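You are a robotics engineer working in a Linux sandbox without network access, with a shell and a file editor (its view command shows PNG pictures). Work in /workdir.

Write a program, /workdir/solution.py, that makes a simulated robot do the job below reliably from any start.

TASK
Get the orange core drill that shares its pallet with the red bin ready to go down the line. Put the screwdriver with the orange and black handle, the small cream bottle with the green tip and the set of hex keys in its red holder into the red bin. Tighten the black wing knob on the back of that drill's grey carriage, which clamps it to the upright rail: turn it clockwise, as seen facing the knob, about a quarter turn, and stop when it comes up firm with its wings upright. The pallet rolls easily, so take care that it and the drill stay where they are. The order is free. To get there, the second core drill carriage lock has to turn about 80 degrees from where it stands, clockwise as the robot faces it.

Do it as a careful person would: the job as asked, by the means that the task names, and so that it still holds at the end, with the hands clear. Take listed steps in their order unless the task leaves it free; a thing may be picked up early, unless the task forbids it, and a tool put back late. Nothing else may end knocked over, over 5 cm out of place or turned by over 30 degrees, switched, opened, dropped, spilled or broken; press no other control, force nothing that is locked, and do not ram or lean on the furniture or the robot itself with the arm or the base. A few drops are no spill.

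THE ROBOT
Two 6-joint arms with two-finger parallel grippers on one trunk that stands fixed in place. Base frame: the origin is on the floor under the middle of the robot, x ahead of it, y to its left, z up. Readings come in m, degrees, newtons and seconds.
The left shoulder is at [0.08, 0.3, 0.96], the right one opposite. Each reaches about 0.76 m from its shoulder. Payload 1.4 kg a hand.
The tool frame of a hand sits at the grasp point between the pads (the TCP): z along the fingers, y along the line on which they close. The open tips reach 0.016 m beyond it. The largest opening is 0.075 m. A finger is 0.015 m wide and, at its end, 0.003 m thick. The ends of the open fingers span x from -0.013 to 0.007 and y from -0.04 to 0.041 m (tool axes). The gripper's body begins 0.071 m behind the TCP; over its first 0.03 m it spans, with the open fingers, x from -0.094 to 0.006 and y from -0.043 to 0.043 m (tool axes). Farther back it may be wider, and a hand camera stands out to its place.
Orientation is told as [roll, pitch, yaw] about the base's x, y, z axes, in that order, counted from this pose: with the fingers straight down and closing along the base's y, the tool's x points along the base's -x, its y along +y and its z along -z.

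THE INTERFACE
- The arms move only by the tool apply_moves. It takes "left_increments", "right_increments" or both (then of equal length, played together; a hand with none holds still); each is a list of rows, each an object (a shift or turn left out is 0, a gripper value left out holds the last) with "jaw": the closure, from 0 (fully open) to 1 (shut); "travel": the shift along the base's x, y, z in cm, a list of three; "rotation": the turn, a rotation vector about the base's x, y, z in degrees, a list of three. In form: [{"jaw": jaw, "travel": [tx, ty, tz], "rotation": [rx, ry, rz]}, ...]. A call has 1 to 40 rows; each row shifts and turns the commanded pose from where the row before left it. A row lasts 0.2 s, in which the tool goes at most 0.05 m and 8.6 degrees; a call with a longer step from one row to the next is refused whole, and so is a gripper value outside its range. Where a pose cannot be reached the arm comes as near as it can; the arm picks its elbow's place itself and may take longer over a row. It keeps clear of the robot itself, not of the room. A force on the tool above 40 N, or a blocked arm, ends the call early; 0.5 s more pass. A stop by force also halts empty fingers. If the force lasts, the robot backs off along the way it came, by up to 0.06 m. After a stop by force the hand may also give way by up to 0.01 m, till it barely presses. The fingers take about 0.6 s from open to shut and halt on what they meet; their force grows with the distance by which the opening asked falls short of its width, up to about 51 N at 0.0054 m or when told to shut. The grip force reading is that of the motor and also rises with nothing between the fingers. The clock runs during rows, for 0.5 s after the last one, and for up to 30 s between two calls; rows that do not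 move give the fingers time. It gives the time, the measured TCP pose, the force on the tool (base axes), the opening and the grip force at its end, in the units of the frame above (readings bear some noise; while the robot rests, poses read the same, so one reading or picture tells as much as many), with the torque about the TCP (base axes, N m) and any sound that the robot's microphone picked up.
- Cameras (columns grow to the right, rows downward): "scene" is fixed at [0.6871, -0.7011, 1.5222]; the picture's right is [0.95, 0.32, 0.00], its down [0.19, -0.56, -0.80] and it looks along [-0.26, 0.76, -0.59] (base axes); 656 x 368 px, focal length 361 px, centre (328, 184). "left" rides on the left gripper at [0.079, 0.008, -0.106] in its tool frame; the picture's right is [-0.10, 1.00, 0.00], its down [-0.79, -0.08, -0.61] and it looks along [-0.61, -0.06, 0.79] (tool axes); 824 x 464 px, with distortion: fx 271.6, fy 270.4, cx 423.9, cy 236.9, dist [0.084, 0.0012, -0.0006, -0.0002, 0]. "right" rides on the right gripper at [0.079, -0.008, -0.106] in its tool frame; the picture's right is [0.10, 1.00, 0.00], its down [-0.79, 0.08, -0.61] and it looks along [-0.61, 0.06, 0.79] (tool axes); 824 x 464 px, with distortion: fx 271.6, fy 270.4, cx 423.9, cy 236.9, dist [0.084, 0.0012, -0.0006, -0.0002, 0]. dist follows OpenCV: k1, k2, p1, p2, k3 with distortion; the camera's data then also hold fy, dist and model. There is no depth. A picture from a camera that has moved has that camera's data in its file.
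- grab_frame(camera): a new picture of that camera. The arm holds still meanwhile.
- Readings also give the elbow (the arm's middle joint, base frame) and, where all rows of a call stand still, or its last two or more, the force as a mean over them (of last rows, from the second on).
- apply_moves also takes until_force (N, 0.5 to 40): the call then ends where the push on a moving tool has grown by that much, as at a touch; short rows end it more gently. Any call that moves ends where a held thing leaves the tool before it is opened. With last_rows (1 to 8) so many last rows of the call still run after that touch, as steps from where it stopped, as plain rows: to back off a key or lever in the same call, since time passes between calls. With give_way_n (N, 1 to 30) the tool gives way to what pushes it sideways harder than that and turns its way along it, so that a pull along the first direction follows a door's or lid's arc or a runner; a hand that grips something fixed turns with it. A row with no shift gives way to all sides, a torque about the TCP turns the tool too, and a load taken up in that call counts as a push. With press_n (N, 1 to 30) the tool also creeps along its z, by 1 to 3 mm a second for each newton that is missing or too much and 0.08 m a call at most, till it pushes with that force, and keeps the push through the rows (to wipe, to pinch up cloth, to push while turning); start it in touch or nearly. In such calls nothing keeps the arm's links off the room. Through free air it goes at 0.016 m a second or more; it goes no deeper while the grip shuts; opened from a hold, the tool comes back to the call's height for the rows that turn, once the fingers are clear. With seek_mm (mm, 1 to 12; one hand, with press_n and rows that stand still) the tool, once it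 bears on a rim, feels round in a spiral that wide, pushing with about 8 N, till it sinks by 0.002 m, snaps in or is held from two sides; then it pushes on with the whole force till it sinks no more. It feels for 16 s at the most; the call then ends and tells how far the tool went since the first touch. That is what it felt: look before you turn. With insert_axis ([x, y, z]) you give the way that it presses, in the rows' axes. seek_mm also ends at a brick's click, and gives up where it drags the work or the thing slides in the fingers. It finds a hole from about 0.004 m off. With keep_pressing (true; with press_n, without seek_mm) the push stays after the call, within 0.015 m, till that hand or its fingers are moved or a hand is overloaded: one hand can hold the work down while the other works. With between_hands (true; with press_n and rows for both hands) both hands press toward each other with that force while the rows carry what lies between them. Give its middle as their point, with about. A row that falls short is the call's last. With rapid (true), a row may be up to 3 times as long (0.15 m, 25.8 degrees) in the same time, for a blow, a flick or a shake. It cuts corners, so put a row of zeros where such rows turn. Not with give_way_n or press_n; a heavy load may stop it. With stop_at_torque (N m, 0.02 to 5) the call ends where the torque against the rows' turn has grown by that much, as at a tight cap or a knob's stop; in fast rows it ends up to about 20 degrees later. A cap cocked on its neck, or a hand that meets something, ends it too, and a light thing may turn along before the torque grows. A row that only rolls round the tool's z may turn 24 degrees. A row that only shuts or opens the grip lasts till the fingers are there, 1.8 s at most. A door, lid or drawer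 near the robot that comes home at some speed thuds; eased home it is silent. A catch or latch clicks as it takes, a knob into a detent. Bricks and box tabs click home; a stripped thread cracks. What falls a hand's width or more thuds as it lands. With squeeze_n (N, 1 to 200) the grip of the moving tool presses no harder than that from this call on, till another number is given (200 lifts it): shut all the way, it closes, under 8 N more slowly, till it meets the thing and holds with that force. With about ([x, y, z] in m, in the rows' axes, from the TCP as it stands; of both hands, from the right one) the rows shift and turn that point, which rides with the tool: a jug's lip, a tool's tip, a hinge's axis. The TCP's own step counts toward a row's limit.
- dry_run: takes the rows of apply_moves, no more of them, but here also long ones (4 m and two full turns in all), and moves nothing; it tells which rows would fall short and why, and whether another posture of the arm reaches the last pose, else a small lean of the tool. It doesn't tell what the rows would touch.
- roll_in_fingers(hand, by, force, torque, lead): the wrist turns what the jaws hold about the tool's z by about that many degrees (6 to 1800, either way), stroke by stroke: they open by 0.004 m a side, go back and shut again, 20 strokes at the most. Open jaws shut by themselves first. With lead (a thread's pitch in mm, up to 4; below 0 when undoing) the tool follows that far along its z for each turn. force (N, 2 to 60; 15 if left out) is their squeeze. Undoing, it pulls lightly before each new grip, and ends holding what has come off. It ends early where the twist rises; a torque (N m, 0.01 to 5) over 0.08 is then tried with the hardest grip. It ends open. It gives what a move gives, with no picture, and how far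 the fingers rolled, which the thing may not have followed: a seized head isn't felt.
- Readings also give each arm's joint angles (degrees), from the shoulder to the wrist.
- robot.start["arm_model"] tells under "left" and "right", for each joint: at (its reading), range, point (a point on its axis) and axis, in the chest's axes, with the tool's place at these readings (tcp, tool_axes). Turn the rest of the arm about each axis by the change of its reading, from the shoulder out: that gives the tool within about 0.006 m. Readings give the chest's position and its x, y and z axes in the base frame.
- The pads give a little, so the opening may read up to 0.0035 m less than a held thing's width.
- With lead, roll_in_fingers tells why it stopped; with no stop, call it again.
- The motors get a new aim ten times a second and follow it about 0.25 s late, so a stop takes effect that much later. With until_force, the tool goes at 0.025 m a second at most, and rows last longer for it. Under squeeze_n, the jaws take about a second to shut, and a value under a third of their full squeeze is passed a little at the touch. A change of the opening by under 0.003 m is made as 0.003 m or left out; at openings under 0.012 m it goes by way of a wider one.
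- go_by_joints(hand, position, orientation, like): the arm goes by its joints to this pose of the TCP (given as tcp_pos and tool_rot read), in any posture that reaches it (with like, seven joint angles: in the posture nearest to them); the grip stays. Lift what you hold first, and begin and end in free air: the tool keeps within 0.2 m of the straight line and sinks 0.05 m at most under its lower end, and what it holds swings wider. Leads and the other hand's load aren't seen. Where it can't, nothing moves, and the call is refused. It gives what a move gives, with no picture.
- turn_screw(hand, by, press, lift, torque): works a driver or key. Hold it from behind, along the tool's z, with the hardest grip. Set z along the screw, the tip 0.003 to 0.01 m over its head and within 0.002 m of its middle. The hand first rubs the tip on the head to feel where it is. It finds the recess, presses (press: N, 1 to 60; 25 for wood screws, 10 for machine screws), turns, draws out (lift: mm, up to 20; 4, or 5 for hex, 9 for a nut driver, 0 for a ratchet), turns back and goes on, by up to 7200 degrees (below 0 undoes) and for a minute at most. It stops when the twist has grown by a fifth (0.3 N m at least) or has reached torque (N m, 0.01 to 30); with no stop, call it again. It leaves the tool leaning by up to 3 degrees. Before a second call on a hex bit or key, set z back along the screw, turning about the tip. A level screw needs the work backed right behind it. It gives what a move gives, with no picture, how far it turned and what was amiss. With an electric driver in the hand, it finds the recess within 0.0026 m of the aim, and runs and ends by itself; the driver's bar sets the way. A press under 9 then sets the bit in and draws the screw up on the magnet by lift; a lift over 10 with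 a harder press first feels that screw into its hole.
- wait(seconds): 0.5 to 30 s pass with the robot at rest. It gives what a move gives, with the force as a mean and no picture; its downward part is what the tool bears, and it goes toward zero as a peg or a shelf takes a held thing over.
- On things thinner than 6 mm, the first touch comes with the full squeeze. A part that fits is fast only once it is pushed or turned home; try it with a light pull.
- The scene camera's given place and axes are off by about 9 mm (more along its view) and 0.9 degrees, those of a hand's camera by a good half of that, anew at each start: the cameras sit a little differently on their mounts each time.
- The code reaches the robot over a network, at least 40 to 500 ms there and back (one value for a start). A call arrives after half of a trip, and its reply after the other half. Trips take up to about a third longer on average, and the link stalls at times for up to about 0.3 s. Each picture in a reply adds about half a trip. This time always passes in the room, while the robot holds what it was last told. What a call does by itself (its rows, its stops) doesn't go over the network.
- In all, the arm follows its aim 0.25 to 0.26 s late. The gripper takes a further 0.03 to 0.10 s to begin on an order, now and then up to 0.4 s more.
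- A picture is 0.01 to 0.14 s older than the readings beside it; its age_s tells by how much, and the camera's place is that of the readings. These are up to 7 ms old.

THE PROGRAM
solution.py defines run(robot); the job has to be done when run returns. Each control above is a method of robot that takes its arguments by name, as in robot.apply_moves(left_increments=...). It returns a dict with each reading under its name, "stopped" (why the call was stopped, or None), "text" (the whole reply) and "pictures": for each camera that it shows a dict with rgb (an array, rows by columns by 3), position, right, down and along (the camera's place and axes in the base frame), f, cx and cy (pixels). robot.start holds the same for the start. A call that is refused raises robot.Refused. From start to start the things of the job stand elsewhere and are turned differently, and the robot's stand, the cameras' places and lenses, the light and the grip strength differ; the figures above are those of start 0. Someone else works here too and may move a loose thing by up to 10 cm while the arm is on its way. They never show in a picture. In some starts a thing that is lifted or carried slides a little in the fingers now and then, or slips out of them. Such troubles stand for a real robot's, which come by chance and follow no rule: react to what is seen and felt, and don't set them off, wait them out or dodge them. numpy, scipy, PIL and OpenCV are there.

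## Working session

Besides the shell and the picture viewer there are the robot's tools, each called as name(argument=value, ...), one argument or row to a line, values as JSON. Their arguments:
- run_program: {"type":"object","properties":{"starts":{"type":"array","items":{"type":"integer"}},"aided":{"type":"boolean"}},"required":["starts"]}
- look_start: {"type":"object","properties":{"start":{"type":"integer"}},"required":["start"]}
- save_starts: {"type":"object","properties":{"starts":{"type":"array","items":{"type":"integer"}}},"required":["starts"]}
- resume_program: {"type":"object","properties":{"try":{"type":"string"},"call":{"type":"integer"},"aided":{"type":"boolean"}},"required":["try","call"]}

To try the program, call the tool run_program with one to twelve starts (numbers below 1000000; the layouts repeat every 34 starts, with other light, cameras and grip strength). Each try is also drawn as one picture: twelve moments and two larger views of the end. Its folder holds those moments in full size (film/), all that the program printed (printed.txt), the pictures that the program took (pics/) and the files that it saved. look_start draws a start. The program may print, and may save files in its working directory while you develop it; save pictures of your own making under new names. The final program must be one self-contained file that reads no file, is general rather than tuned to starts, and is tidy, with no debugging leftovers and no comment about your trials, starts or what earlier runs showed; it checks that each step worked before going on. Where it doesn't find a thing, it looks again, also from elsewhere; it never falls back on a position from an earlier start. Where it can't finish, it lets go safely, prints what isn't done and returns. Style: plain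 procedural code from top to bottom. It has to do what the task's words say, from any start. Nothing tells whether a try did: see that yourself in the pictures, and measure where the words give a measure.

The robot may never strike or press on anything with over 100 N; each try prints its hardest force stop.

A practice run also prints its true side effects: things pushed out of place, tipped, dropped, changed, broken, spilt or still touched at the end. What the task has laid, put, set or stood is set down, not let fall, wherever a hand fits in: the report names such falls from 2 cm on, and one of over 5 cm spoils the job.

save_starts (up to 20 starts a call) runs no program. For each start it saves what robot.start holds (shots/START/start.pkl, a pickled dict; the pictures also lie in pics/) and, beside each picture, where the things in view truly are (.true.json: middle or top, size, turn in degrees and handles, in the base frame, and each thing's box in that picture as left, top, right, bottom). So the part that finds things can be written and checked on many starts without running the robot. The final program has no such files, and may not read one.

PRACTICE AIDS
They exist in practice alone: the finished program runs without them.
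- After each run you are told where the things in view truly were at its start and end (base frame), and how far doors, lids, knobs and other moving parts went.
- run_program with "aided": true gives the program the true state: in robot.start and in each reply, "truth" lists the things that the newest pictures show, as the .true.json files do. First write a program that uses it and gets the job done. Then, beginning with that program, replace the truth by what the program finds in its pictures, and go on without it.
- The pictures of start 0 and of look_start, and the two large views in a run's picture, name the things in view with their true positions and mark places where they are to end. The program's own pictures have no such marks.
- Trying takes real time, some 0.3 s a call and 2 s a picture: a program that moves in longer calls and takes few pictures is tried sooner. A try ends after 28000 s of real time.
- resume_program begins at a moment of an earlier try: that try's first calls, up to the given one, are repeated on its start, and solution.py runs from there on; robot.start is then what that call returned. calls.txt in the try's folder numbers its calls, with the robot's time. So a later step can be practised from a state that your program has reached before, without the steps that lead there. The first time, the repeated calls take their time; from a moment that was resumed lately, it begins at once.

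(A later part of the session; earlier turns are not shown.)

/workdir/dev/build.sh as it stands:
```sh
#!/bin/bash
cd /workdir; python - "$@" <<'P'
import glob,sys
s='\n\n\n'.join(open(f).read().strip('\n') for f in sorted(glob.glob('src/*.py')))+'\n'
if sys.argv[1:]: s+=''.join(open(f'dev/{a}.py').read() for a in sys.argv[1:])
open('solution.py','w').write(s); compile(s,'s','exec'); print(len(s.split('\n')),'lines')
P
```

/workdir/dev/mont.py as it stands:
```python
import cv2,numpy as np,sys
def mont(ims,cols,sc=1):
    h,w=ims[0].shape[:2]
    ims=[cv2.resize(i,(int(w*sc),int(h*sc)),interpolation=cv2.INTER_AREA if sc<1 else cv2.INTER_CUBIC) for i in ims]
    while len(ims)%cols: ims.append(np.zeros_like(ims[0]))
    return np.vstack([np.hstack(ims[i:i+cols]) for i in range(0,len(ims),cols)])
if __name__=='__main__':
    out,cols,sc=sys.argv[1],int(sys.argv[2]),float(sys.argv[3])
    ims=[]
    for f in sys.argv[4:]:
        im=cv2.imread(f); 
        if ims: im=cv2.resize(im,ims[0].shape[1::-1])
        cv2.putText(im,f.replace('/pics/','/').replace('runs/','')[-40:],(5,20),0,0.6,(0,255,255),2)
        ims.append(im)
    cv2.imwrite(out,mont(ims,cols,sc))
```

```bash
cd /workdir && ls runs/018_start77 | head -100; ls runs/018_start77/film; sed -n 100,112p runs/018_start77/calls.txt | cut -c1-400; sed -n 100,175p src/20_things*; sed -n 1,30p src/40_planning*
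```

```text
calls.txt
film
film.png
job.pkl.gz
log.txt
look016.jpg
look017.jpg
look018.jpg
look019.jpg
look020.jpg
look021.jpg
look022.jpg
look023.jpg
look024.jpg
look025.jpg
look026.jpg
look027.jpg
look028.jpg
look029.jpg
look030.jpg
look031.jpg
look032.jpg
look033.jpg
look034.jpg
look035.jpg
look036.jpg
look037.jpg
look038.jpg
look039.jpg
look040.jpg
look041.jpg
look042.jpg
look043.jpg
look044.jpg
look045.jpg
look046.jpg
look047.jpg
look048.jpg
look049.jpg
look050.jpg
look051.jpg
look052.jpg
look053.jpg
look054.jpg
look055.jpg
look056.jpg
look057.jpg
look058.jpg
look059.jpg
pics
printed.txt
raw000.png
raw001.png
raw002.png
raw003.png
raw004.png
raw005.png
raw006.png
raw007.png
raw008.png
raw009.png
raw010.png
raw011.png
raw012.png
raw013.png
raw014.png
raw015.png
raw016.png
raw017.png
raw018.png
raw019.png
raw020.png
raw021.png
raw022.png
raw023.png
raw024.png
raw025.png
raw026.png
raw027.png
raw028.png
raw029.png
raw030.png
raw031.png
raw032.png
raw033.png
raw034.png
raw035.png
raw036.png
raw037.png
raw038.png
raw039.png
raw040.png
raw041.png
raw042.png
raw043.png
raw044.png
raw045.png
raw046.png
raw047.png
raw048.png
00_0s.png
01_20s.png
02_45s.png
03_89s.png
04_107s.png
05_134s.png
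06_169s.png
07_217s.png
08_268s.png
09_317s.png
10_404s.png
11_466s.png
100 241.4 s apply_moves
101 245.9 s apply_moves
102 246.0 s grab_frame
103 248.9 s apply_moves
104 249.0 s grab_frame
105 251.8 s apply_moves
106 253.6 s apply_moves
107 254.4 s apply_moves
108 256.8 s apply_moves
109 263.5 s apply_moves
110 264.3 s go_by_joints
111 265.3 s apply_moves
112 265.4 s grab_frame
    """The lowest and highest coordinates of a thing about its origin, turned so."""
    lows, highs = [], []
    for part in THINGS[name].parts:
        reach = np.abs(axes) * part.half
        reach = reach[..., 0] + norm(reach[..., 1:], 2 if part.is_round else 1, axis=-1)
        lows.append(axes @ part.middle - reach)
        highs.append(axes @ part.middle + reach)
    return np.min(lows, 0), np.max(highs, 0)


def underside(name, pose):
    """The height of a thing's lowest point."""
    return pose[..., 2, 3] + extent(name, pose[..., :3, :3])[0][..., 2]


def body_of(name, pose):
    """The middle of the part by which a thing is gripped, which is also about where its weight is."""
    return pose[..., :3, 3] + np.mean(getattr(THINGS[name], "span", 0)) * pose[..., :3, 0]


def heading_of(pose):
    return np.arctan2(pose[1, 0], pose[0, 0])


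def at_rest(name, pose, rest, floor=MAT_Z):
    """A thing's pose when it rests in one of its ways, under this pose and headed like it."""
    return frame([*pose[:2, 3], floor - extent(name, rest)[0][2]], about(Z, heading_of(pose)) @ rest)


def solids(name, pose):
    return [(pose @ frame(part.middle), part.half, part.is_round) for part in THINGS[name].parts]


def distance(points, boxes):
    """How far each point is from the nearest solid."""
    flat = np.float32(points.reshape(-1, 3).T)
    nearest = np.ones(flat.shape[1], np.float32)
    for pose, half, is_round in boxes:
        back, half = np.float32(inv(pose)), np.float32(half)
        inside = np.abs(back[:3, :3] @ flat + back[:3, 3:])
        if is_round:
            inside = np.array([inside[0], np.sqrt(inside[1]**2 + inside[2]**2)])
        nearest = np.minimum(nearest, (np.maximum(inside - half[:len(inside), None], 0)**2).sum(0))
    return np.sqrt(nearest).reshape(points.shape[:-1])


def cast(parts, pose, eye, ways, margin=0.0):
    """How far along each ray (a column of ways) the parts are first met, and the paint there."""
    back = np.float32(inv(pose))
    origin = back[..., :3, :3] @ np.float32(eye)[:, None] + back[..., :3, 3:]
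    ways = back[..., :3, :3] @ ways + np.float32(1e-9)
    per_metre, across = 1 / ways, (ways[..., 1:, :]**2).sum(-2)
    depth, paint = np.full(across.shape, np.inf, np.float32), np.zeros(across.shape, np.uint8)
    for part in parts:
        start, half, flat = origin - part.middle[:, None], part.half + margin, 1 if part.is_round else 3
        middle = -start[..., :flat, :] * per_metre[..., :flat, :]
        through = half[:flat, None] * np.abs(per_metre[..., :flat, :])
        enter, leave = (middle - through).max(-2), (middle + through).min(-2)
        if part.is_round:
            middle = -(start[..., 1:, :] * ways[..., 1:, :]).sum(-2) / across
            through = np.sqrt(np.maximum(middle**2 - ((start[..., 1:, :]**2).sum(-2) - half[1]**2) / across, 0))
            enter, leave = np.maximum(enter, middle - through), np.minimum(leave, middle + through)
        first = (enter < leave) & (leave > 0) & (enter < depth)
        depth[first], paint[first] = enter[first], part.paint
    return depth, paint


def over_bin(job, pose):
    """Whether a pose's origin is within the bin's walls, at any height."""
    return bool(np.all(np.abs((inv(job.pose["bin"]) @ pose)[:2, 3]) < BIN_ROOM))


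def down_in_bin(job, name):
    """Whether a thing's last pose is down in the bin, and not across a wall."""
    points = placed(inv(job.pose["bin"]) @ job.pose[name], OUTLINE[name])
    return bool(over_bin(job, job.pose[name]) and np.all(np.abs(points[:, :2]) < BIN_ROOM + 0.02)
# ---------------------------------------------------------------- choosing grips and spots

# A grip and a spot are each made from six choices between -1 and 1, and rated by a cost: about 1
# for each margin that is just ample, and UNUSABLE or more where one is too small.
UNUSABLE = 100
RELAY_COST = 2.5
HOVER = 0.09
RELEASE_GAP = 0.006
TRUNK = (frame([0.02, 0, 0.87]), (0.12, 0.42, 0.04), False)
WHERE_THINGS_MAY_BE = (frame([0.65, 0, MAT_Z]), (0.3, 0.5, 0.125), False)
WHERE_DRILLS_MAY_BE = (frame([0.86, 0, 1.1]), (0.3, 1.0, 0.5), False)
# The part of the pallet that things may be put on, about the drill's origin.
FREE_MIDDLE, FREE_HALF = np.array([-0.04, -0.01]), np.array([0.22, 0.3])


def other_hand(hand):
    return "left" if hand == "right" else "right"


def tool_now(job, hand):
    return tool_pose(hand, job.flaws[hand], job.joints[hand])


def obstacles(job, hand, without=(), into_bin=False):
    """The solids that a hand has to keep clear of; the other arm counts as parked."""
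    other = other_hand(hand)
    elbow, _, tool = arm_frames(other, job.flaws[other], mirrored(other, PARKED))
    boxes = [TRUNK, (tool @ frame([-0.01, 0, -0.125]), (0.125, 0.055, 0.145), False),
             (elbow @ frame([-0.04, 0, 0.12], STANDING), (0.19, 0.06, 0.06), True)]
    for name in job.pose.keys() - job.lost - {job.held, *without}:
```

```bash
cd /workdir && cd dev && python mont.py /tmp/m.png 2 1 ../runs/018_start77/look023.jpg ../runs/018_start77/look034.jpg ../runs/018_start77/look035.jpg ../runs/018_start77/look037.jpg; cd ..; sed -n 30,45p src/40_planning*; cat runs/018_start77/printed.txt | head -30
```

```text
    for name in job.pose.keys() - job.lost - {job.held, *without}:
        if name != "bin":
            boxes += solids(name, job.pose[name])
        else:
            boxes += solids(name, job.pose[name])[1:] if into_bin else [(job.pose[name], BIN_SIZE / 2, False)]
    return boxes + [WHERE_DRILLS_MAY_BE] * ("drill" in job.lost)


def tightness(margin, ample, least):
    """The cost of having only this margin."""
    too_small = UNUSABLE + 20 * (least - margin) / ample
    return np.where(margin > least, (ample / np.maximum(margin, least))**2, too_small)


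def joint_cost(joints):
    margin = np.minimum(joints - LOWEST, HIGHEST - joints) * [1, 1, 0.35, 1, 1, 1]
Trying again: the place of the hex keys has changed.
Trying again: the left arm was stopped.
Trying again: the hex keys slipped out.
```

View /tmp/m.png

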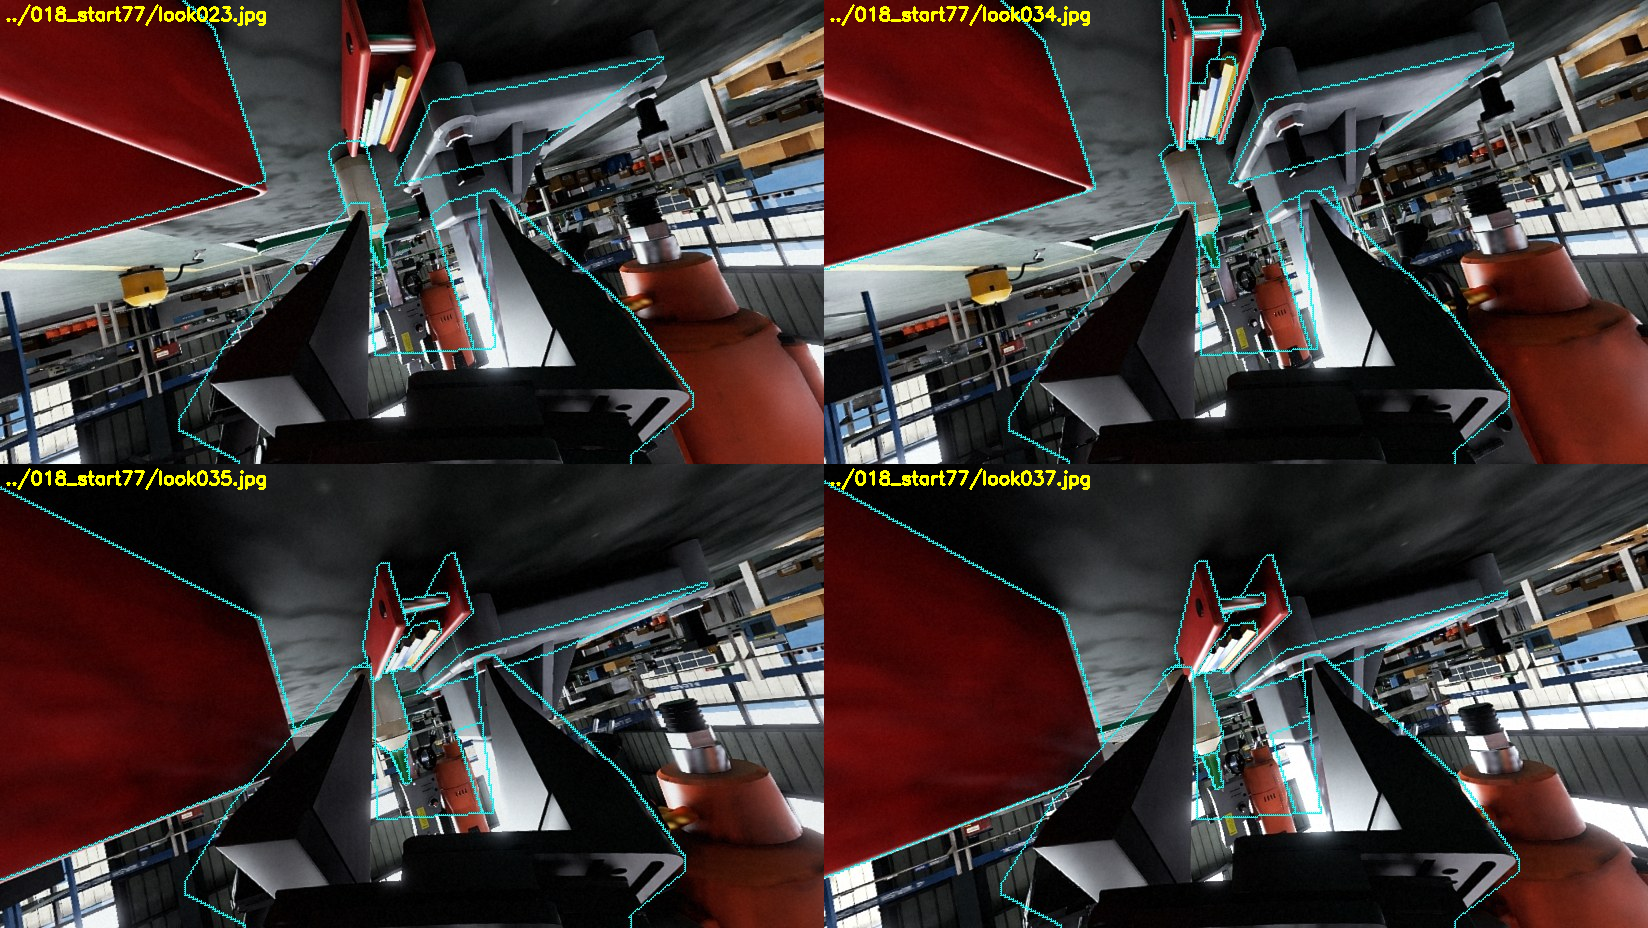

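```bash
cd /workdir && cp -r src old/src9 && dev/build.sh && wc solution.py && grep -n -i -E "truth|hook|open\(|pickle|imwrite|debug|start [0-9]|trial|TODO" solution.py; sed -n 175,200p src/20_things*; cat src/30_pictures*
```

```text
1573 lines
 1572  9559 75404 solution.py
    return bool(over_bin(job, job.pose[name]) and np.all(np.abs(points[:, :2]) < BIN_ROOM + 0.02)
                and points[:, 2].min() < 0.01)


def in_bin(job, name):
    """Whether a thing is known to lie in the bin now."""
    return not job.lost & {name, "bin"} and name != job.held and down_in_bin(job, name)
# ---------------------------------------------------------------- pictures and calibration

STRIDE = 2
CELL = 0.002
MAT_GRID = np.stack(np.meshgrid(np.arange(0.3, 1.0, CELL), np.arange(-0.44, 0.4, CELL), MAT_Z,
                                indexing="ij"), -1)[:, :, 0]
PALM_CORNERS = np.array([[x, y, z] for x in (-0.09, 0.006) for y in (-0.045, 0.045) for z in (-0.06, -0.13)])
# Each colour's range of hue, and its least saturation and value.
HUES = ((RED, -20, 11, 0.33, 0.14), (RED, -20, 11, 0.55, 0.055), (ORANGE, 11, 44, 0.27, 0.25),
        (YELLOW, 44, 72, 0.3, 0.45), (GREEN, 95, 149, 0.42, 0.16), (TEAL, 149, 185, 0.42, 0.2),
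        (BLUE, 195, 240, 0.3, 0.5))


def blur(image, sigma):
    return cv2.GaussianBlur(image, (0, 0), sigma)


def grown(mask, by):
    return cv2.dilate(mask.astype(np.uint8), np.ones((2 * by + 1,) * 2, np.uint8)) > 0


def pixels(view, points):
    """The columns and rows at which points of the camera's frame show."""
    fx, fy, cx, cy, k1, k2, p1, p2 = view.lens
    depth = np.maximum(points[..., 2], 0.001)
    x, y = points[..., 0] / depth, points[..., 1] / depth
    r2 = np.minimum(x * x + y * y, 9)
    stretch = 1 + (k1 + k2 * r2) * r2 + 2 * p1 * y + 2 * p2 * x
    return fx * (x * stretch + p2 * r2) + cx, fy * (y * stretch + p1 * r2) + cy


@cache
def ray_grid(lens, shape):
    """The directions in the camera's frame of every STRIDE-th pixel, as columns."""
    fx, fy, cx, cy, *distortion = lens
    grid = np.float32(np.mgrid[:shape[0]:STRIDE, :shape[1]:STRIDE][::-1].reshape(2, -1).T)
    matrix = np.array([[fx, 0, cx], [0, fy, cy], [0, 0, 1]])
    flat = cv2.undistortPoints(grid[:, None], matrix, np.array(distortion))
    return np.float32([*flat[:, 0].T, np.ones(len(flat))])


def silhouette(view, pose, points):
    """The pixels covered by a convex body, given by its points and their frame in the camera's."""
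    points = placed(pose, points)
    points = points[points[:, 2] > 0.3 * norm(points, axis=1)]
    mask = np.zeros(view.shape, np.uint8)
    if len(points):
        cv2.fillConvexPoly(mask, cv2.convexHull(np.int32(pixels(view, points)).T.copy()), 1)
    return mask > 0


def classify(rgb, mat_colour):
    """Each pixel's colour; greys count by how much brighter or more creamy they are than the mat."""
    hue, saturation, value = cv2.split(cv2.cvtColor(blur(rgb, 0.6), cv2.COLOR_RGB2HSV))
    red, green, blue = cv2.split(blur(rgb, 1.5) * mat_colour.mean() / mat_colour)
    colours = np.digitize(value, np.r_[0.055, 1.4 * mat_colour.max() + np.array([0.06, 0.22])]).astype(np.uint8)
    colours[np.minimum(red, green) - blue > 0.035 * (value + 0.15)] = PALE
    for colour, first, last, least_saturation, least_value in HUES:
        colours[((hue - first) % 360 < last - first) & (saturation > least_saturation)
                & (value > least_value)] = colour
    return colours


def read_camera(picture):
    axes = Rotation.from_matrix(np.transpose([picture["right"], picture["down"], picture["along"]]))
    return frame(picture["position"], axes.as_matrix())


def add_view(job, hand, picture):
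    """Keeps a picture: its colours, with the fingers masked, and the pixels that may be bare mat."""
    rgb, mount = np.float32(picture["rgb"]) / 255, job.mount[hand]
    lens = [picture[key] for key in ("f", "fy", "cx", "cy")] + list(picture["dist"][:4])
    view = SimpleNamespace(hand=hand, joints=joints_for(hand, NO_FLAWS, read_camera(picture) @ inv(mount)),
                           play=np.zeros(6), lens=tuple(map(float, lens)), shape=rgb.shape[:2], links=[])
    view.camera = camera_pose(job, view, np.r_[job.fit[hand], view.play])
    tool = inv(nudged(mount, job.flaws[hand][6:12]))
    parts = [*np.split(finger_points(job.opening[hand]), 2), PALM_CORNERS]
    fingers = grown(np.any([silhouette(view, tool, part) for part in parts], 0), 6 if job.calibrated else 14)
    smooth = blur(rgb, 1)
    view.shade = np.log(smooth.mean(2) + 0.04)
    edges = np.hypot(cv2.Sobel(view.shade, -1, 1, 0), cv2.Sobel(view.shade, -1, 0, 1)) / 8
    colourful = np.ptp(smooth, axis=2) > 0.3 * (smooth.max(2) + 0.08)
    view.bare = ~grown(colourful | (edges > 0.09) | (smooth.mean(2) > 0.67) | fingers, 3)
    mat = view.bare & silhouette(view, inv(view.camera), MAT_GRID[50:250:5, ::5].reshape(-1, 3))
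    if mat.sum() > 3000:
        job.mat_colour[hand] = np.median(smooth[mat], axis=0) + 0.001
    view.colours = np.where(fingers, UNSEEN, classify(rgb, job.mat_colour[hand]))[::STRIDE, ::STRIDE].ravel()
    view.ways = ray_grid(view.lens, view.shape)
    job.views.append(view)
    return view


def camera_pose(job, view, fit):
    """Where a view's camera was, given its arm's flaws and its own play in units of their sizes."""
    flaws = fit[..., :18] * FLAW_SIZE
    tool = tool_pose(view.hand, flaws, view.joints + fit[..., 18:] * PLAY_SIZE)
    return tool @ nudged(job.mount[view.hand], flaws[..., 6:12])


def mat_texture(view):
    """The mat's mottling as seen from straight above."""
    columns, rows = np.float32(pixels(view, placed(inv(view.camera), MAT_GRID)))
    steep = unit(MAT_GRID - view.camera[:3, 3])[..., 2] < -0.3
    valid = np.float32((cv2.remap(np.float32(view.bare), columns, rows, cv2.INTER_LINEAR) > 0.99) & steep)
    shade = cv2.remap(view.shade, columns, rows, cv2.INTER_LINEAR) * valid
    fine, coarse = (blur(shade, sigma) / (blur(valid, sigma) + 1e-6) for sigma in (1, 4))
    mottle = (fine - coarse) * valid
    mottle /= np.sqrt(blur(mottle**2, 6) / (blur(valid, 6) + 1e-6) + 0.004**2)
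    return SimpleNamespace(mottle=np.clip(mottle, -2.5, 2.5), valid=valid, camera=view.camera)


def match_textures(one, other, reach, half=12):
    """The same spots of the mat in each of two cameras' frames, or None where too few agree."""
    side = 2 * half + 1
    shared = cv2.blur(one.valid * other.valid, (side, side))
    padded = np.pad(other.mottle, reach)
    pairs = []
    for i, j in np.argwhere(shared[half:-half:half, half:-half:half] > 0.6) * half:
        likeness = cv2.matchTemplate(padded[i:i + side + 2 * reach, j:j + side + 2 * reach],
                                     one.mottle[i:i + side, j:j + side], cv2.TM_CCORR)
        peak = np.array(np.unravel_index(likeness.argmax(), likeness.shape))
        is_clear = likeness.max() > 0.45 * side**2 * shared[i + half, j + half]
        if is_clear and 0 < min(peak) <= max(peak) < 2 * reach:
            before, after = (likeness[tuple(peak[:, None] + step * np.eye(2, dtype=int))] for step in (-1, 1))
            shift = peak - reach + (after - before) / (4 * likeness.max() - 2 * after - 2 * before + 1e-6)
            pairs.append(np.array([i, j]) + half + [0 * shift, shift])
    if len(pairs) < 10:
        return None
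    pairs = np.stack(pairs, 1)
    agree = cv2.findHomography(pairs[0], pairs[1], cv2.RANSAC, 1.0)[1]
    if agree is None or agree.sum() < max(10, 0.3 * len(agree)):
        return None
    spots = MAT_GRID[0, 0] + np.pad(pairs[:, agree[:, 0] > 0] * CELL, ((0, 0), (0, 0), (0, 1)))
    return placed(inv(one.camera), spots[0]), placed(inv(other.camera), spots[1])


def link_view(job, index, reach, most):
    """Ties a view to the earlier ones that share most of the mat with it."""
    view = job.views[index]
    view.texture, view.links = mat_texture(view), []
    shared = [(other.texture.valid * view.texture.valid).sum() for other in job.views[:index]]
    for earlier in np.argsort(shared)[::-1][:most]:
        spots = match_textures(view.texture, job.views[earlier].texture, reach)
        if spots is not None:
            view.links.append((earlier, *spots))


def on_mat(camera, directions):
    """Where a camera's rays meet the mat, and how that changes as the camera is nudged."""
    way = directions @ camera[:3, :3].T
    way = way * (MAT_Z - camera[2, 3]) / way[:, 2:]
    by_shift = np.eye(2, 3) - (way[:, :2] / way[:, 2:])[:, :, None] * Z
    return camera[:2, 3] + way[:, :2], np.concatenate([by_shift, np.cross(way[:, None], by_shift)], -1)


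def calibrate(job, rounds):
    """Fits the arms' flaws and each view's play so that all views agree about the mat."""
    fit = np.concatenate([job.fit[hand] for hand in HANDS] + [view.play for view in job.views])
    slots = [np.r_[np.arange(18) + 18 * list(HANDS).index(view.hand), np.arange(6) + 36 + 6 * i]
             for i, view in enumerate(job.views)]
    for _ in range(rounds):
        cameras = np.array([camera_pose(job, view, fit[slot] + 0.01 * np.eye(25, 24, -1))
                            for view, slot in zip(job.views, slots)])
        slopes = difference(cameras[:, 1:], cameras[:, :1]) / 0.01
        curvature, gradient = np.eye(len(fit)), fit.copy()
        for a, view in enumerate(job.views):
            for b, spots_a, spots_b in view.links:
                (at_a, by_a), (at_b, by_b) = on_mat(cameras[a, 0], spots_a), on_mat(cameras[b, 0], spots_b)
                error, slope = at_a - at_b, np.concatenate([by_a, -by_b], -1)
                # Errors count relative to the cameras' height, or the fit would shrink the scene.
                slope[:, :, [2, 8]] -= error[:, :, None] / (cameras[[a, b], 0, 2, 3] - MAT_Z).sum()
                size = norm(error, axis=1)
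                weighted = slope * (0.15 / (max(0.001, np.median(size))**2 + size**2))[:, None, None]
                chain = np.zeros((12, len(fit)))
                chain[:6, slots[a]], chain[6:, slots[b]] = slopes[a].T, slopes[b].T
                curvature += chain.T @ np.tensordot(weighted, slope, ([0, 1], [0, 1])) @ chain
                gradient += np.tensordot(error, weighted) @ chain
        fit -= np.linalg.solve(curvature, gradient)
    for view, slot in zip(job.views, slots):
        job.fit[view.hand], view.play = fit[slot[:18]], fit[slot[18:]]
        job.flaws[view.hand] = job.fit[view.hand] * FLAW_SIZE + np.pad(view.play * PLAY_SIZE, (0, 12))
        view.camera = camera_pose(job, view, fit[slot])
```

```bash
cd /workdir && cat src/35_finding*
```

```text
# ---------------------------------------------------------------- finding things

STIFFNESS = 40.0
GOOD_AGREEMENT = 0.3
AMPLE_SUPPORT = 2000


def glimpse(job, view, name):
    """A view's rays, each with its colour, and with the depth and agreement of what else it meets.

    For the glossy knob, dark is what is much darker or else brighter than the carriage around it.
    """
    eye, ways = view.camera[:3, 3], np.float32(view.camera[:3, :3]) @ view.ways
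    colours, depth = view.colours, np.full(len(view.colours), np.inf, np.float32)
    ahead = eye[0] + ways[0] * (eye[2] - MAT_Z) / np.maximum(-ways[2], 1e-6)
    paint = np.where((ways[2] < 0) & (ahead > 0.37) & (ahead < 1.05), PLAIN, CLUTTER)
    if name == "knob":
        away = (job.pose["drill"][:3, 3] + KNOB_HEIGHT * Z - eye) @ view.camera[:3, 2]
        levels = np.uint8(75 * view.shade + 245)
        around = cv2.medianBlur(levels, int(0.025 * view.lens[0] / max(away, 0.1)) * 2 + 1)
        darker = (np.float32(around) - levels)[::STRIDE, ::STRIDE].ravel() / 75
        colours = np.select([colours == UNSEEN, darker > 0.5, darker > 0.2, darker > -0.15],
                            [UNSEEN, DARK, GREY, PALE], DARK)
    for other in sorted(job.pose.keys() - job.lost - {name, "knob"}) if name != "knob" else ():
        its_depth, its_paint = cast(THINGS[other].parts, job.pose[other], eye, ways)
        paint, depth = np.where(its_depth < depth, its_paint, paint), np.minimum(depth, its_depth)
    explained = np.maximum(AGREEMENT[paint, colours], np.float32(-0.5) * (paint == PLASTIC)) * (name != "knob")
    return SimpleNamespace(view=view, eye=eye, ways=ways, colours=colours, depth=depth, explained=explained)


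def narrowed(sight, name, pose, margin, count=1500):
    """Some of a sight's rays that pass near a thing, each standing for the same area on it, in mm^2."""
    parts = [part for part in THINGS[name].parts if part.paint > CLUTTER]
    depth = cast(parts, pose, sight.eye, sight.ways, margin)[0] + margin
    near = np.flatnonzero((depth < sight.depth + margin) & (sight.colours != UNSEEN))
    spacing = 1000 * STRIDE * np.maximum(depth[near], 0.04) / sight.view.lens[0]
    areas = spacing**2 / norm(sight.ways[:, near], axis=0)
    if len(near):
        near = near[np.searchsorted(np.cumsum(areas), np.linspace(0, 0.9999, count) * areas.sum())]
    return SimpleNamespace(eye=sight.eye, ways=sight.ways[:, near], colours=sight.colours[near],
                           depth=sight.depth[near], explained=sight.explained[near], unit=areas.sum() / count)


def shown_paint(sight, name, poses):
    """The paint that each ray would show with the thing at each pose."""
    depth, paint = cast(THINGS[name].parts, poses, sight.eye, sight.ways)
    return np.where((depth < sight.depth + 0.004) & (paint > CLUTTER), paint, PLAIN)


def support(sights, name, poses):
    """The area that speaks for each pose of a thing, less that which speaks against it."""
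    total = np.zeros(poses.shape[:-2])
    for sight in sights:
        paint = shown_paint(sight, name, poses)
        total += sight.unit * ((AGREEMENT[paint, sight.colours] - sight.explained) * (paint != PLAIN)).sum(-1)
    return total


def judge(sights, name, pose):
    """The area of a thing that should show, its mean agreement, and whether its telling colour is there."""
    cue_paint, cue_colours = THINGS[name].cue
    area, agreement, asked, told = sum((sight.unit * np.array([
        np.isin(paint, (PLAIN, RUBBER), invert=True), AGREEMENT[paint, sight.colours], paint == cue_paint,
        (paint == cue_paint) & np.isin(sight.colours, cue_colours) & (sight.explained < 0.8)]).sum(1)
        for sight in sights for paint in [shown_paint(sight, name, pose)]), np.full(4, 1e-6))
    return SimpleNamespace(area=area, agreement=agreement / area, telling=told > max(60, 0.2 * asked))


def refine(sights, name, pose, nudges, rounds=12, count=60):
    """The best supported pose near this one, by mixing the given likely nudges."""
    def ranked(steps):
        poses = nudged(pose, steps @ nudges)
        sunk = np.maximum(MAT_Z - underside(name, poses), 0) / 0.001
        return steps[np.argsort(STIFFNESS * ((steps**2).sum(1) + sunk**2) - support(sights, name, poses))]
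    mean, spread = np.zeros(len(nudges)), np.eye(len(nudges))
    for _ in range(rounds):
        best = ranked(rng.multivariate_normal(mean, spread, count))[:count // 5]
        spread = 0.3 * spread + 0.7 * (best - mean).T @ (best - mean) / len(best)
        mean = best.mean(0)
    return nudged(pose, ranked(np.array([mean, 0 * mean]))[0] @ nudges)


def freedom(job, name, pose):
    """The ways in which a thing may be off its pose, as rows of likely nudges."""
    shifts, turns = 0.003 * np.array([X, Y]), 2 * DEG * np.array([Z])
    if name == job.held:
        # Between the pads a thing can only slide downward and pivot.
        across = tool_now(job, job.holder)[:3, 1]
        down = unit(across * across[2] - Z)
        shifts, turns = np.array([0.005 * down, 0.001 * np.cross(down, across)]), 2.5 * DEG * across[None]
    elif name == "knob":
        shifts, turns = 0.003 * np.eye(3), 8 * DEG * pose[:3, :1].T
    elif name == "drill":
        turns = turns / 10
    elif name != "bin" and over_bin(job, pose):
        shifts, turns = 0.003 * np.eye(3), 2.5 * DEG * np.eye(3)
    elif pose[2, 0] > 0.7:
        turns = turns[:0]
    return np.vstack([np.pad(shifts, ((0, 0), (0, 3))), np.pad(turns, ((0, 0), (3, 0)))])


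def is_likely_place(job, name, poses):
    """The right drill is the one near the bin, and the things to put away are on its pallet."""
    if name == "bin":
        middle, half = (0.62, 0), (0.3, 0.45)
    elif name == "drill":
        middle, half = (0.62, job.pose["bin"][1, 3]), (0.3, 0.33)
    else:
        middle, half = job.pose["drill"][:2, 3] + (-0.12, -0.018), (0.27, 0.32)
    return np.all(np.abs(body_of(name, poses)[..., :2] - middle) < half, axis=-1)


def guesses(job, name, sights, count=4000):
    """Poses at rest on the pallet that put a point of the thing's telling paint on a pixel of its colour."""
    if name == "knob":
        expected = job.pose.get("knob", job.pose["drill"] @ frame(KNOB_HEIGHT * Z))
        return nudged(expected, rng.normal(size=(count, 6)) * [0.012, 0.007, 0.003, 15 * DEG, 0, 0])
    thing, (points, paints) = THINGS[name], surface(name, 0.01)
    marks, poses = points[paints == thing.cue[0]], [np.zeros((0, 4, 4))]
    heights = MAT_Z - extent(name, np.array(thing.rests))[0][:, 2]
    swivel = 2 * DEG if name == "drill" else np.pi
    for sight in sights:
        unexplained = (sight.explained < 0.5) & (sight.ways[2] < 0)
        cues = np.flatnonzero(np.isin(sight.colours, thing.cue[1]) & unexplained)
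        if len(cues):
            ways = sight.ways[:, rng.choice(cues, 8 * count // len(sights))].T
            rest = rng.integers(len(heights), size=len(ways))
            axes = about(Z, rng.uniform(-swivel, swivel, len(ways))) @ np.array(thing.rests)[rest]
            mark = np.einsum("nij,nj->ni", axes, rng.choice(marks, len(ways)))
            reach = (heights[rest] + mark[:, 2] - sight.eye[2]) / ways[:, 2]
            tried = frame(sight.eye + ways * reach[:, None] - mark, axes)
            poses.append(tried[(reach > 0.03) & is_likely_place(job, name, tried)][:count // len(sights)])
    return np.concatenate(poses)


def rough_support(sights, name, poses):
    """A quick stand-in for support, from a few points of the thing."""
    points, paints = surface(name, 0.004 if name != "drill" else 0.02)
    few = rng.choice(np.flatnonzero(paints > CLUTTER), 100)
    total = np.zeros(len(poses))
    for sight in sights:
        seen = placed(np.float32(inv(sight.view.camera) @ poses), np.float32(0.95 * points[few]))
        (columns, rows), (height, width) = pixels(sight.view, seen), sight.view.shape
        inside = (columns > 0) & (columns < width - STRIDE) & (rows > 0) & (rows < height - STRIDE)
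        ray = (np.int32(rows / STRIDE + 0.5) * (width // STRIDE) + np.int32(columns / STRIDE + 0.5)) * inside
        gains = AGREEMENT[paints[few], sight.colours[ray]] - sight.explained[ray]
        total += (gains * (inside & (seen[..., 2] < sight.depth[ray] + 0.01))).sum(1)
    return total


def turned_over(name, pose):
    """All the ways in which a thing could rest with its body where this pose has it."""
    poses = np.array([at_rest(name, pose, about(Z, half_turn) @ rest)
                      for rest in THINGS[name].rests for half_turn in (0, np.pi)])
    poses[:, :2, 3] += (body_of(name, pose) - body_of(name, poses))[:, :2]
    return poses


def examine(job, name, sights, pose):
    """The best pose near a guess, its support, and whether it looks like the thing."""
    for boldness in (4, 1.5):
        near = [narrowed(sight, name, pose, 0.006 * boldness, 3000 // len(sights)) for sight in sights]
        pose = refine(near, name, pose, boldness * freedom(job, name, pose), 10)
    verdict = judge(near, name, pose)
    fits = verdict.telling and verdict.agreement > GOOD_AGREEMENT and is_likely_place(job, name, pose)
    return SimpleNamespace(pose=pose, support=support(near, name, pose), fits=fits)


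def search(job, name, views):
    """Seeks a thing all over the pallet in these views; whether it was found."""
    sights = [glimpse(job, view, name) for view in views]
    poses, found = guesses(job, name, sights), []
    scores = rough_support(sights, name, poses)
    while np.any(np.isfinite(scores)) and len(found) < 4:
        pose = poses[scores.argmax()]
        close = norm((poses - pose)[:, :3, 3], axis=1) < 0.03
        parallel = np.abs(poses[:, :3, 0] @ pose[:3, 0]) > 0.8
        scores[close & parallel] = -np.inf
        found.append(examine(job, name, sights, pose))
    was_put_in = name in TO_PUT_AWAY and name in job.pose and down_in_bin(job, name)
    if was_put_in:
        found.append(examine(job, name, sights, job.pose[name]))
    if found and name in TO_PUT_AWAY:
        likeliest = max(found, key=lambda find: find.support)
        found += [examine(job, name, sights, pose) for pose in turned_over(name, likeliest.pose)]
    found = [find for find in found if find.fits and find.support > 0]
    if was_put_in:
        # Unless it plainly shows elsewhere, it is covered by the others or shows only red on red.
        found.append(SimpleNamespace(pose=job.pose[name], support=AMPLE_SUPPORT))
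    if found:
        job.pose[name] = max(found, key=lambda find: find.support).pose
        job.lost.discard(name)
    return bool(found)


def follow(job, name, view):
    """Whether a new view shows a thing about where it was; if it has been moved or is gone, it is lost."""
    pose = job.pose[name]
    near = [narrowed(glimpse(job, view, name), name, pose, 0.025, 2500)]
    area = judge(near, name, pose).area
    if area < (120 if name == "knob" else 200):
        return False
    best = refine(near, name, pose, freedom(job, name, pose))
    shifted = refine(near, name, best, 4 * freedom(job, name, pose))
    if (support(near, name, shifted) > support(near, name, best) + 120 + 0.04 * area
            and judge(near, name, shifted).agreement > judge(near, name, best).agreement + 0.04):
        best = shifted
    verdict = judge(near, name, best)
    fits = verdict.agreement > GOOD_AGREEMENT and verdict.area > area / 2
    moved = displacement(name, best, pose) > (0.025 if over_bin(job, pose) else 0.015)
    doubtful = moved or not (fits or verdict.telling)
    # A thing that is doubted time and again is just hard to see from here.
    if doubtful and area > 500 and name != job.held and job.doubts[name] < 4:
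        job.doubts[name] += 1
        job.lost.add(name)
    elif fits:
        job.pose[name] = best
    return fits and name not in job.lost


def displacement(name, new, old):
    """How far a thing's ends lie from where they were."""
    ends = np.outer([end[0] for end in extent(name, np.eye(3))], X)
    return norm(placed(new, ends) - placed(old, ends), axis=1).max()
```

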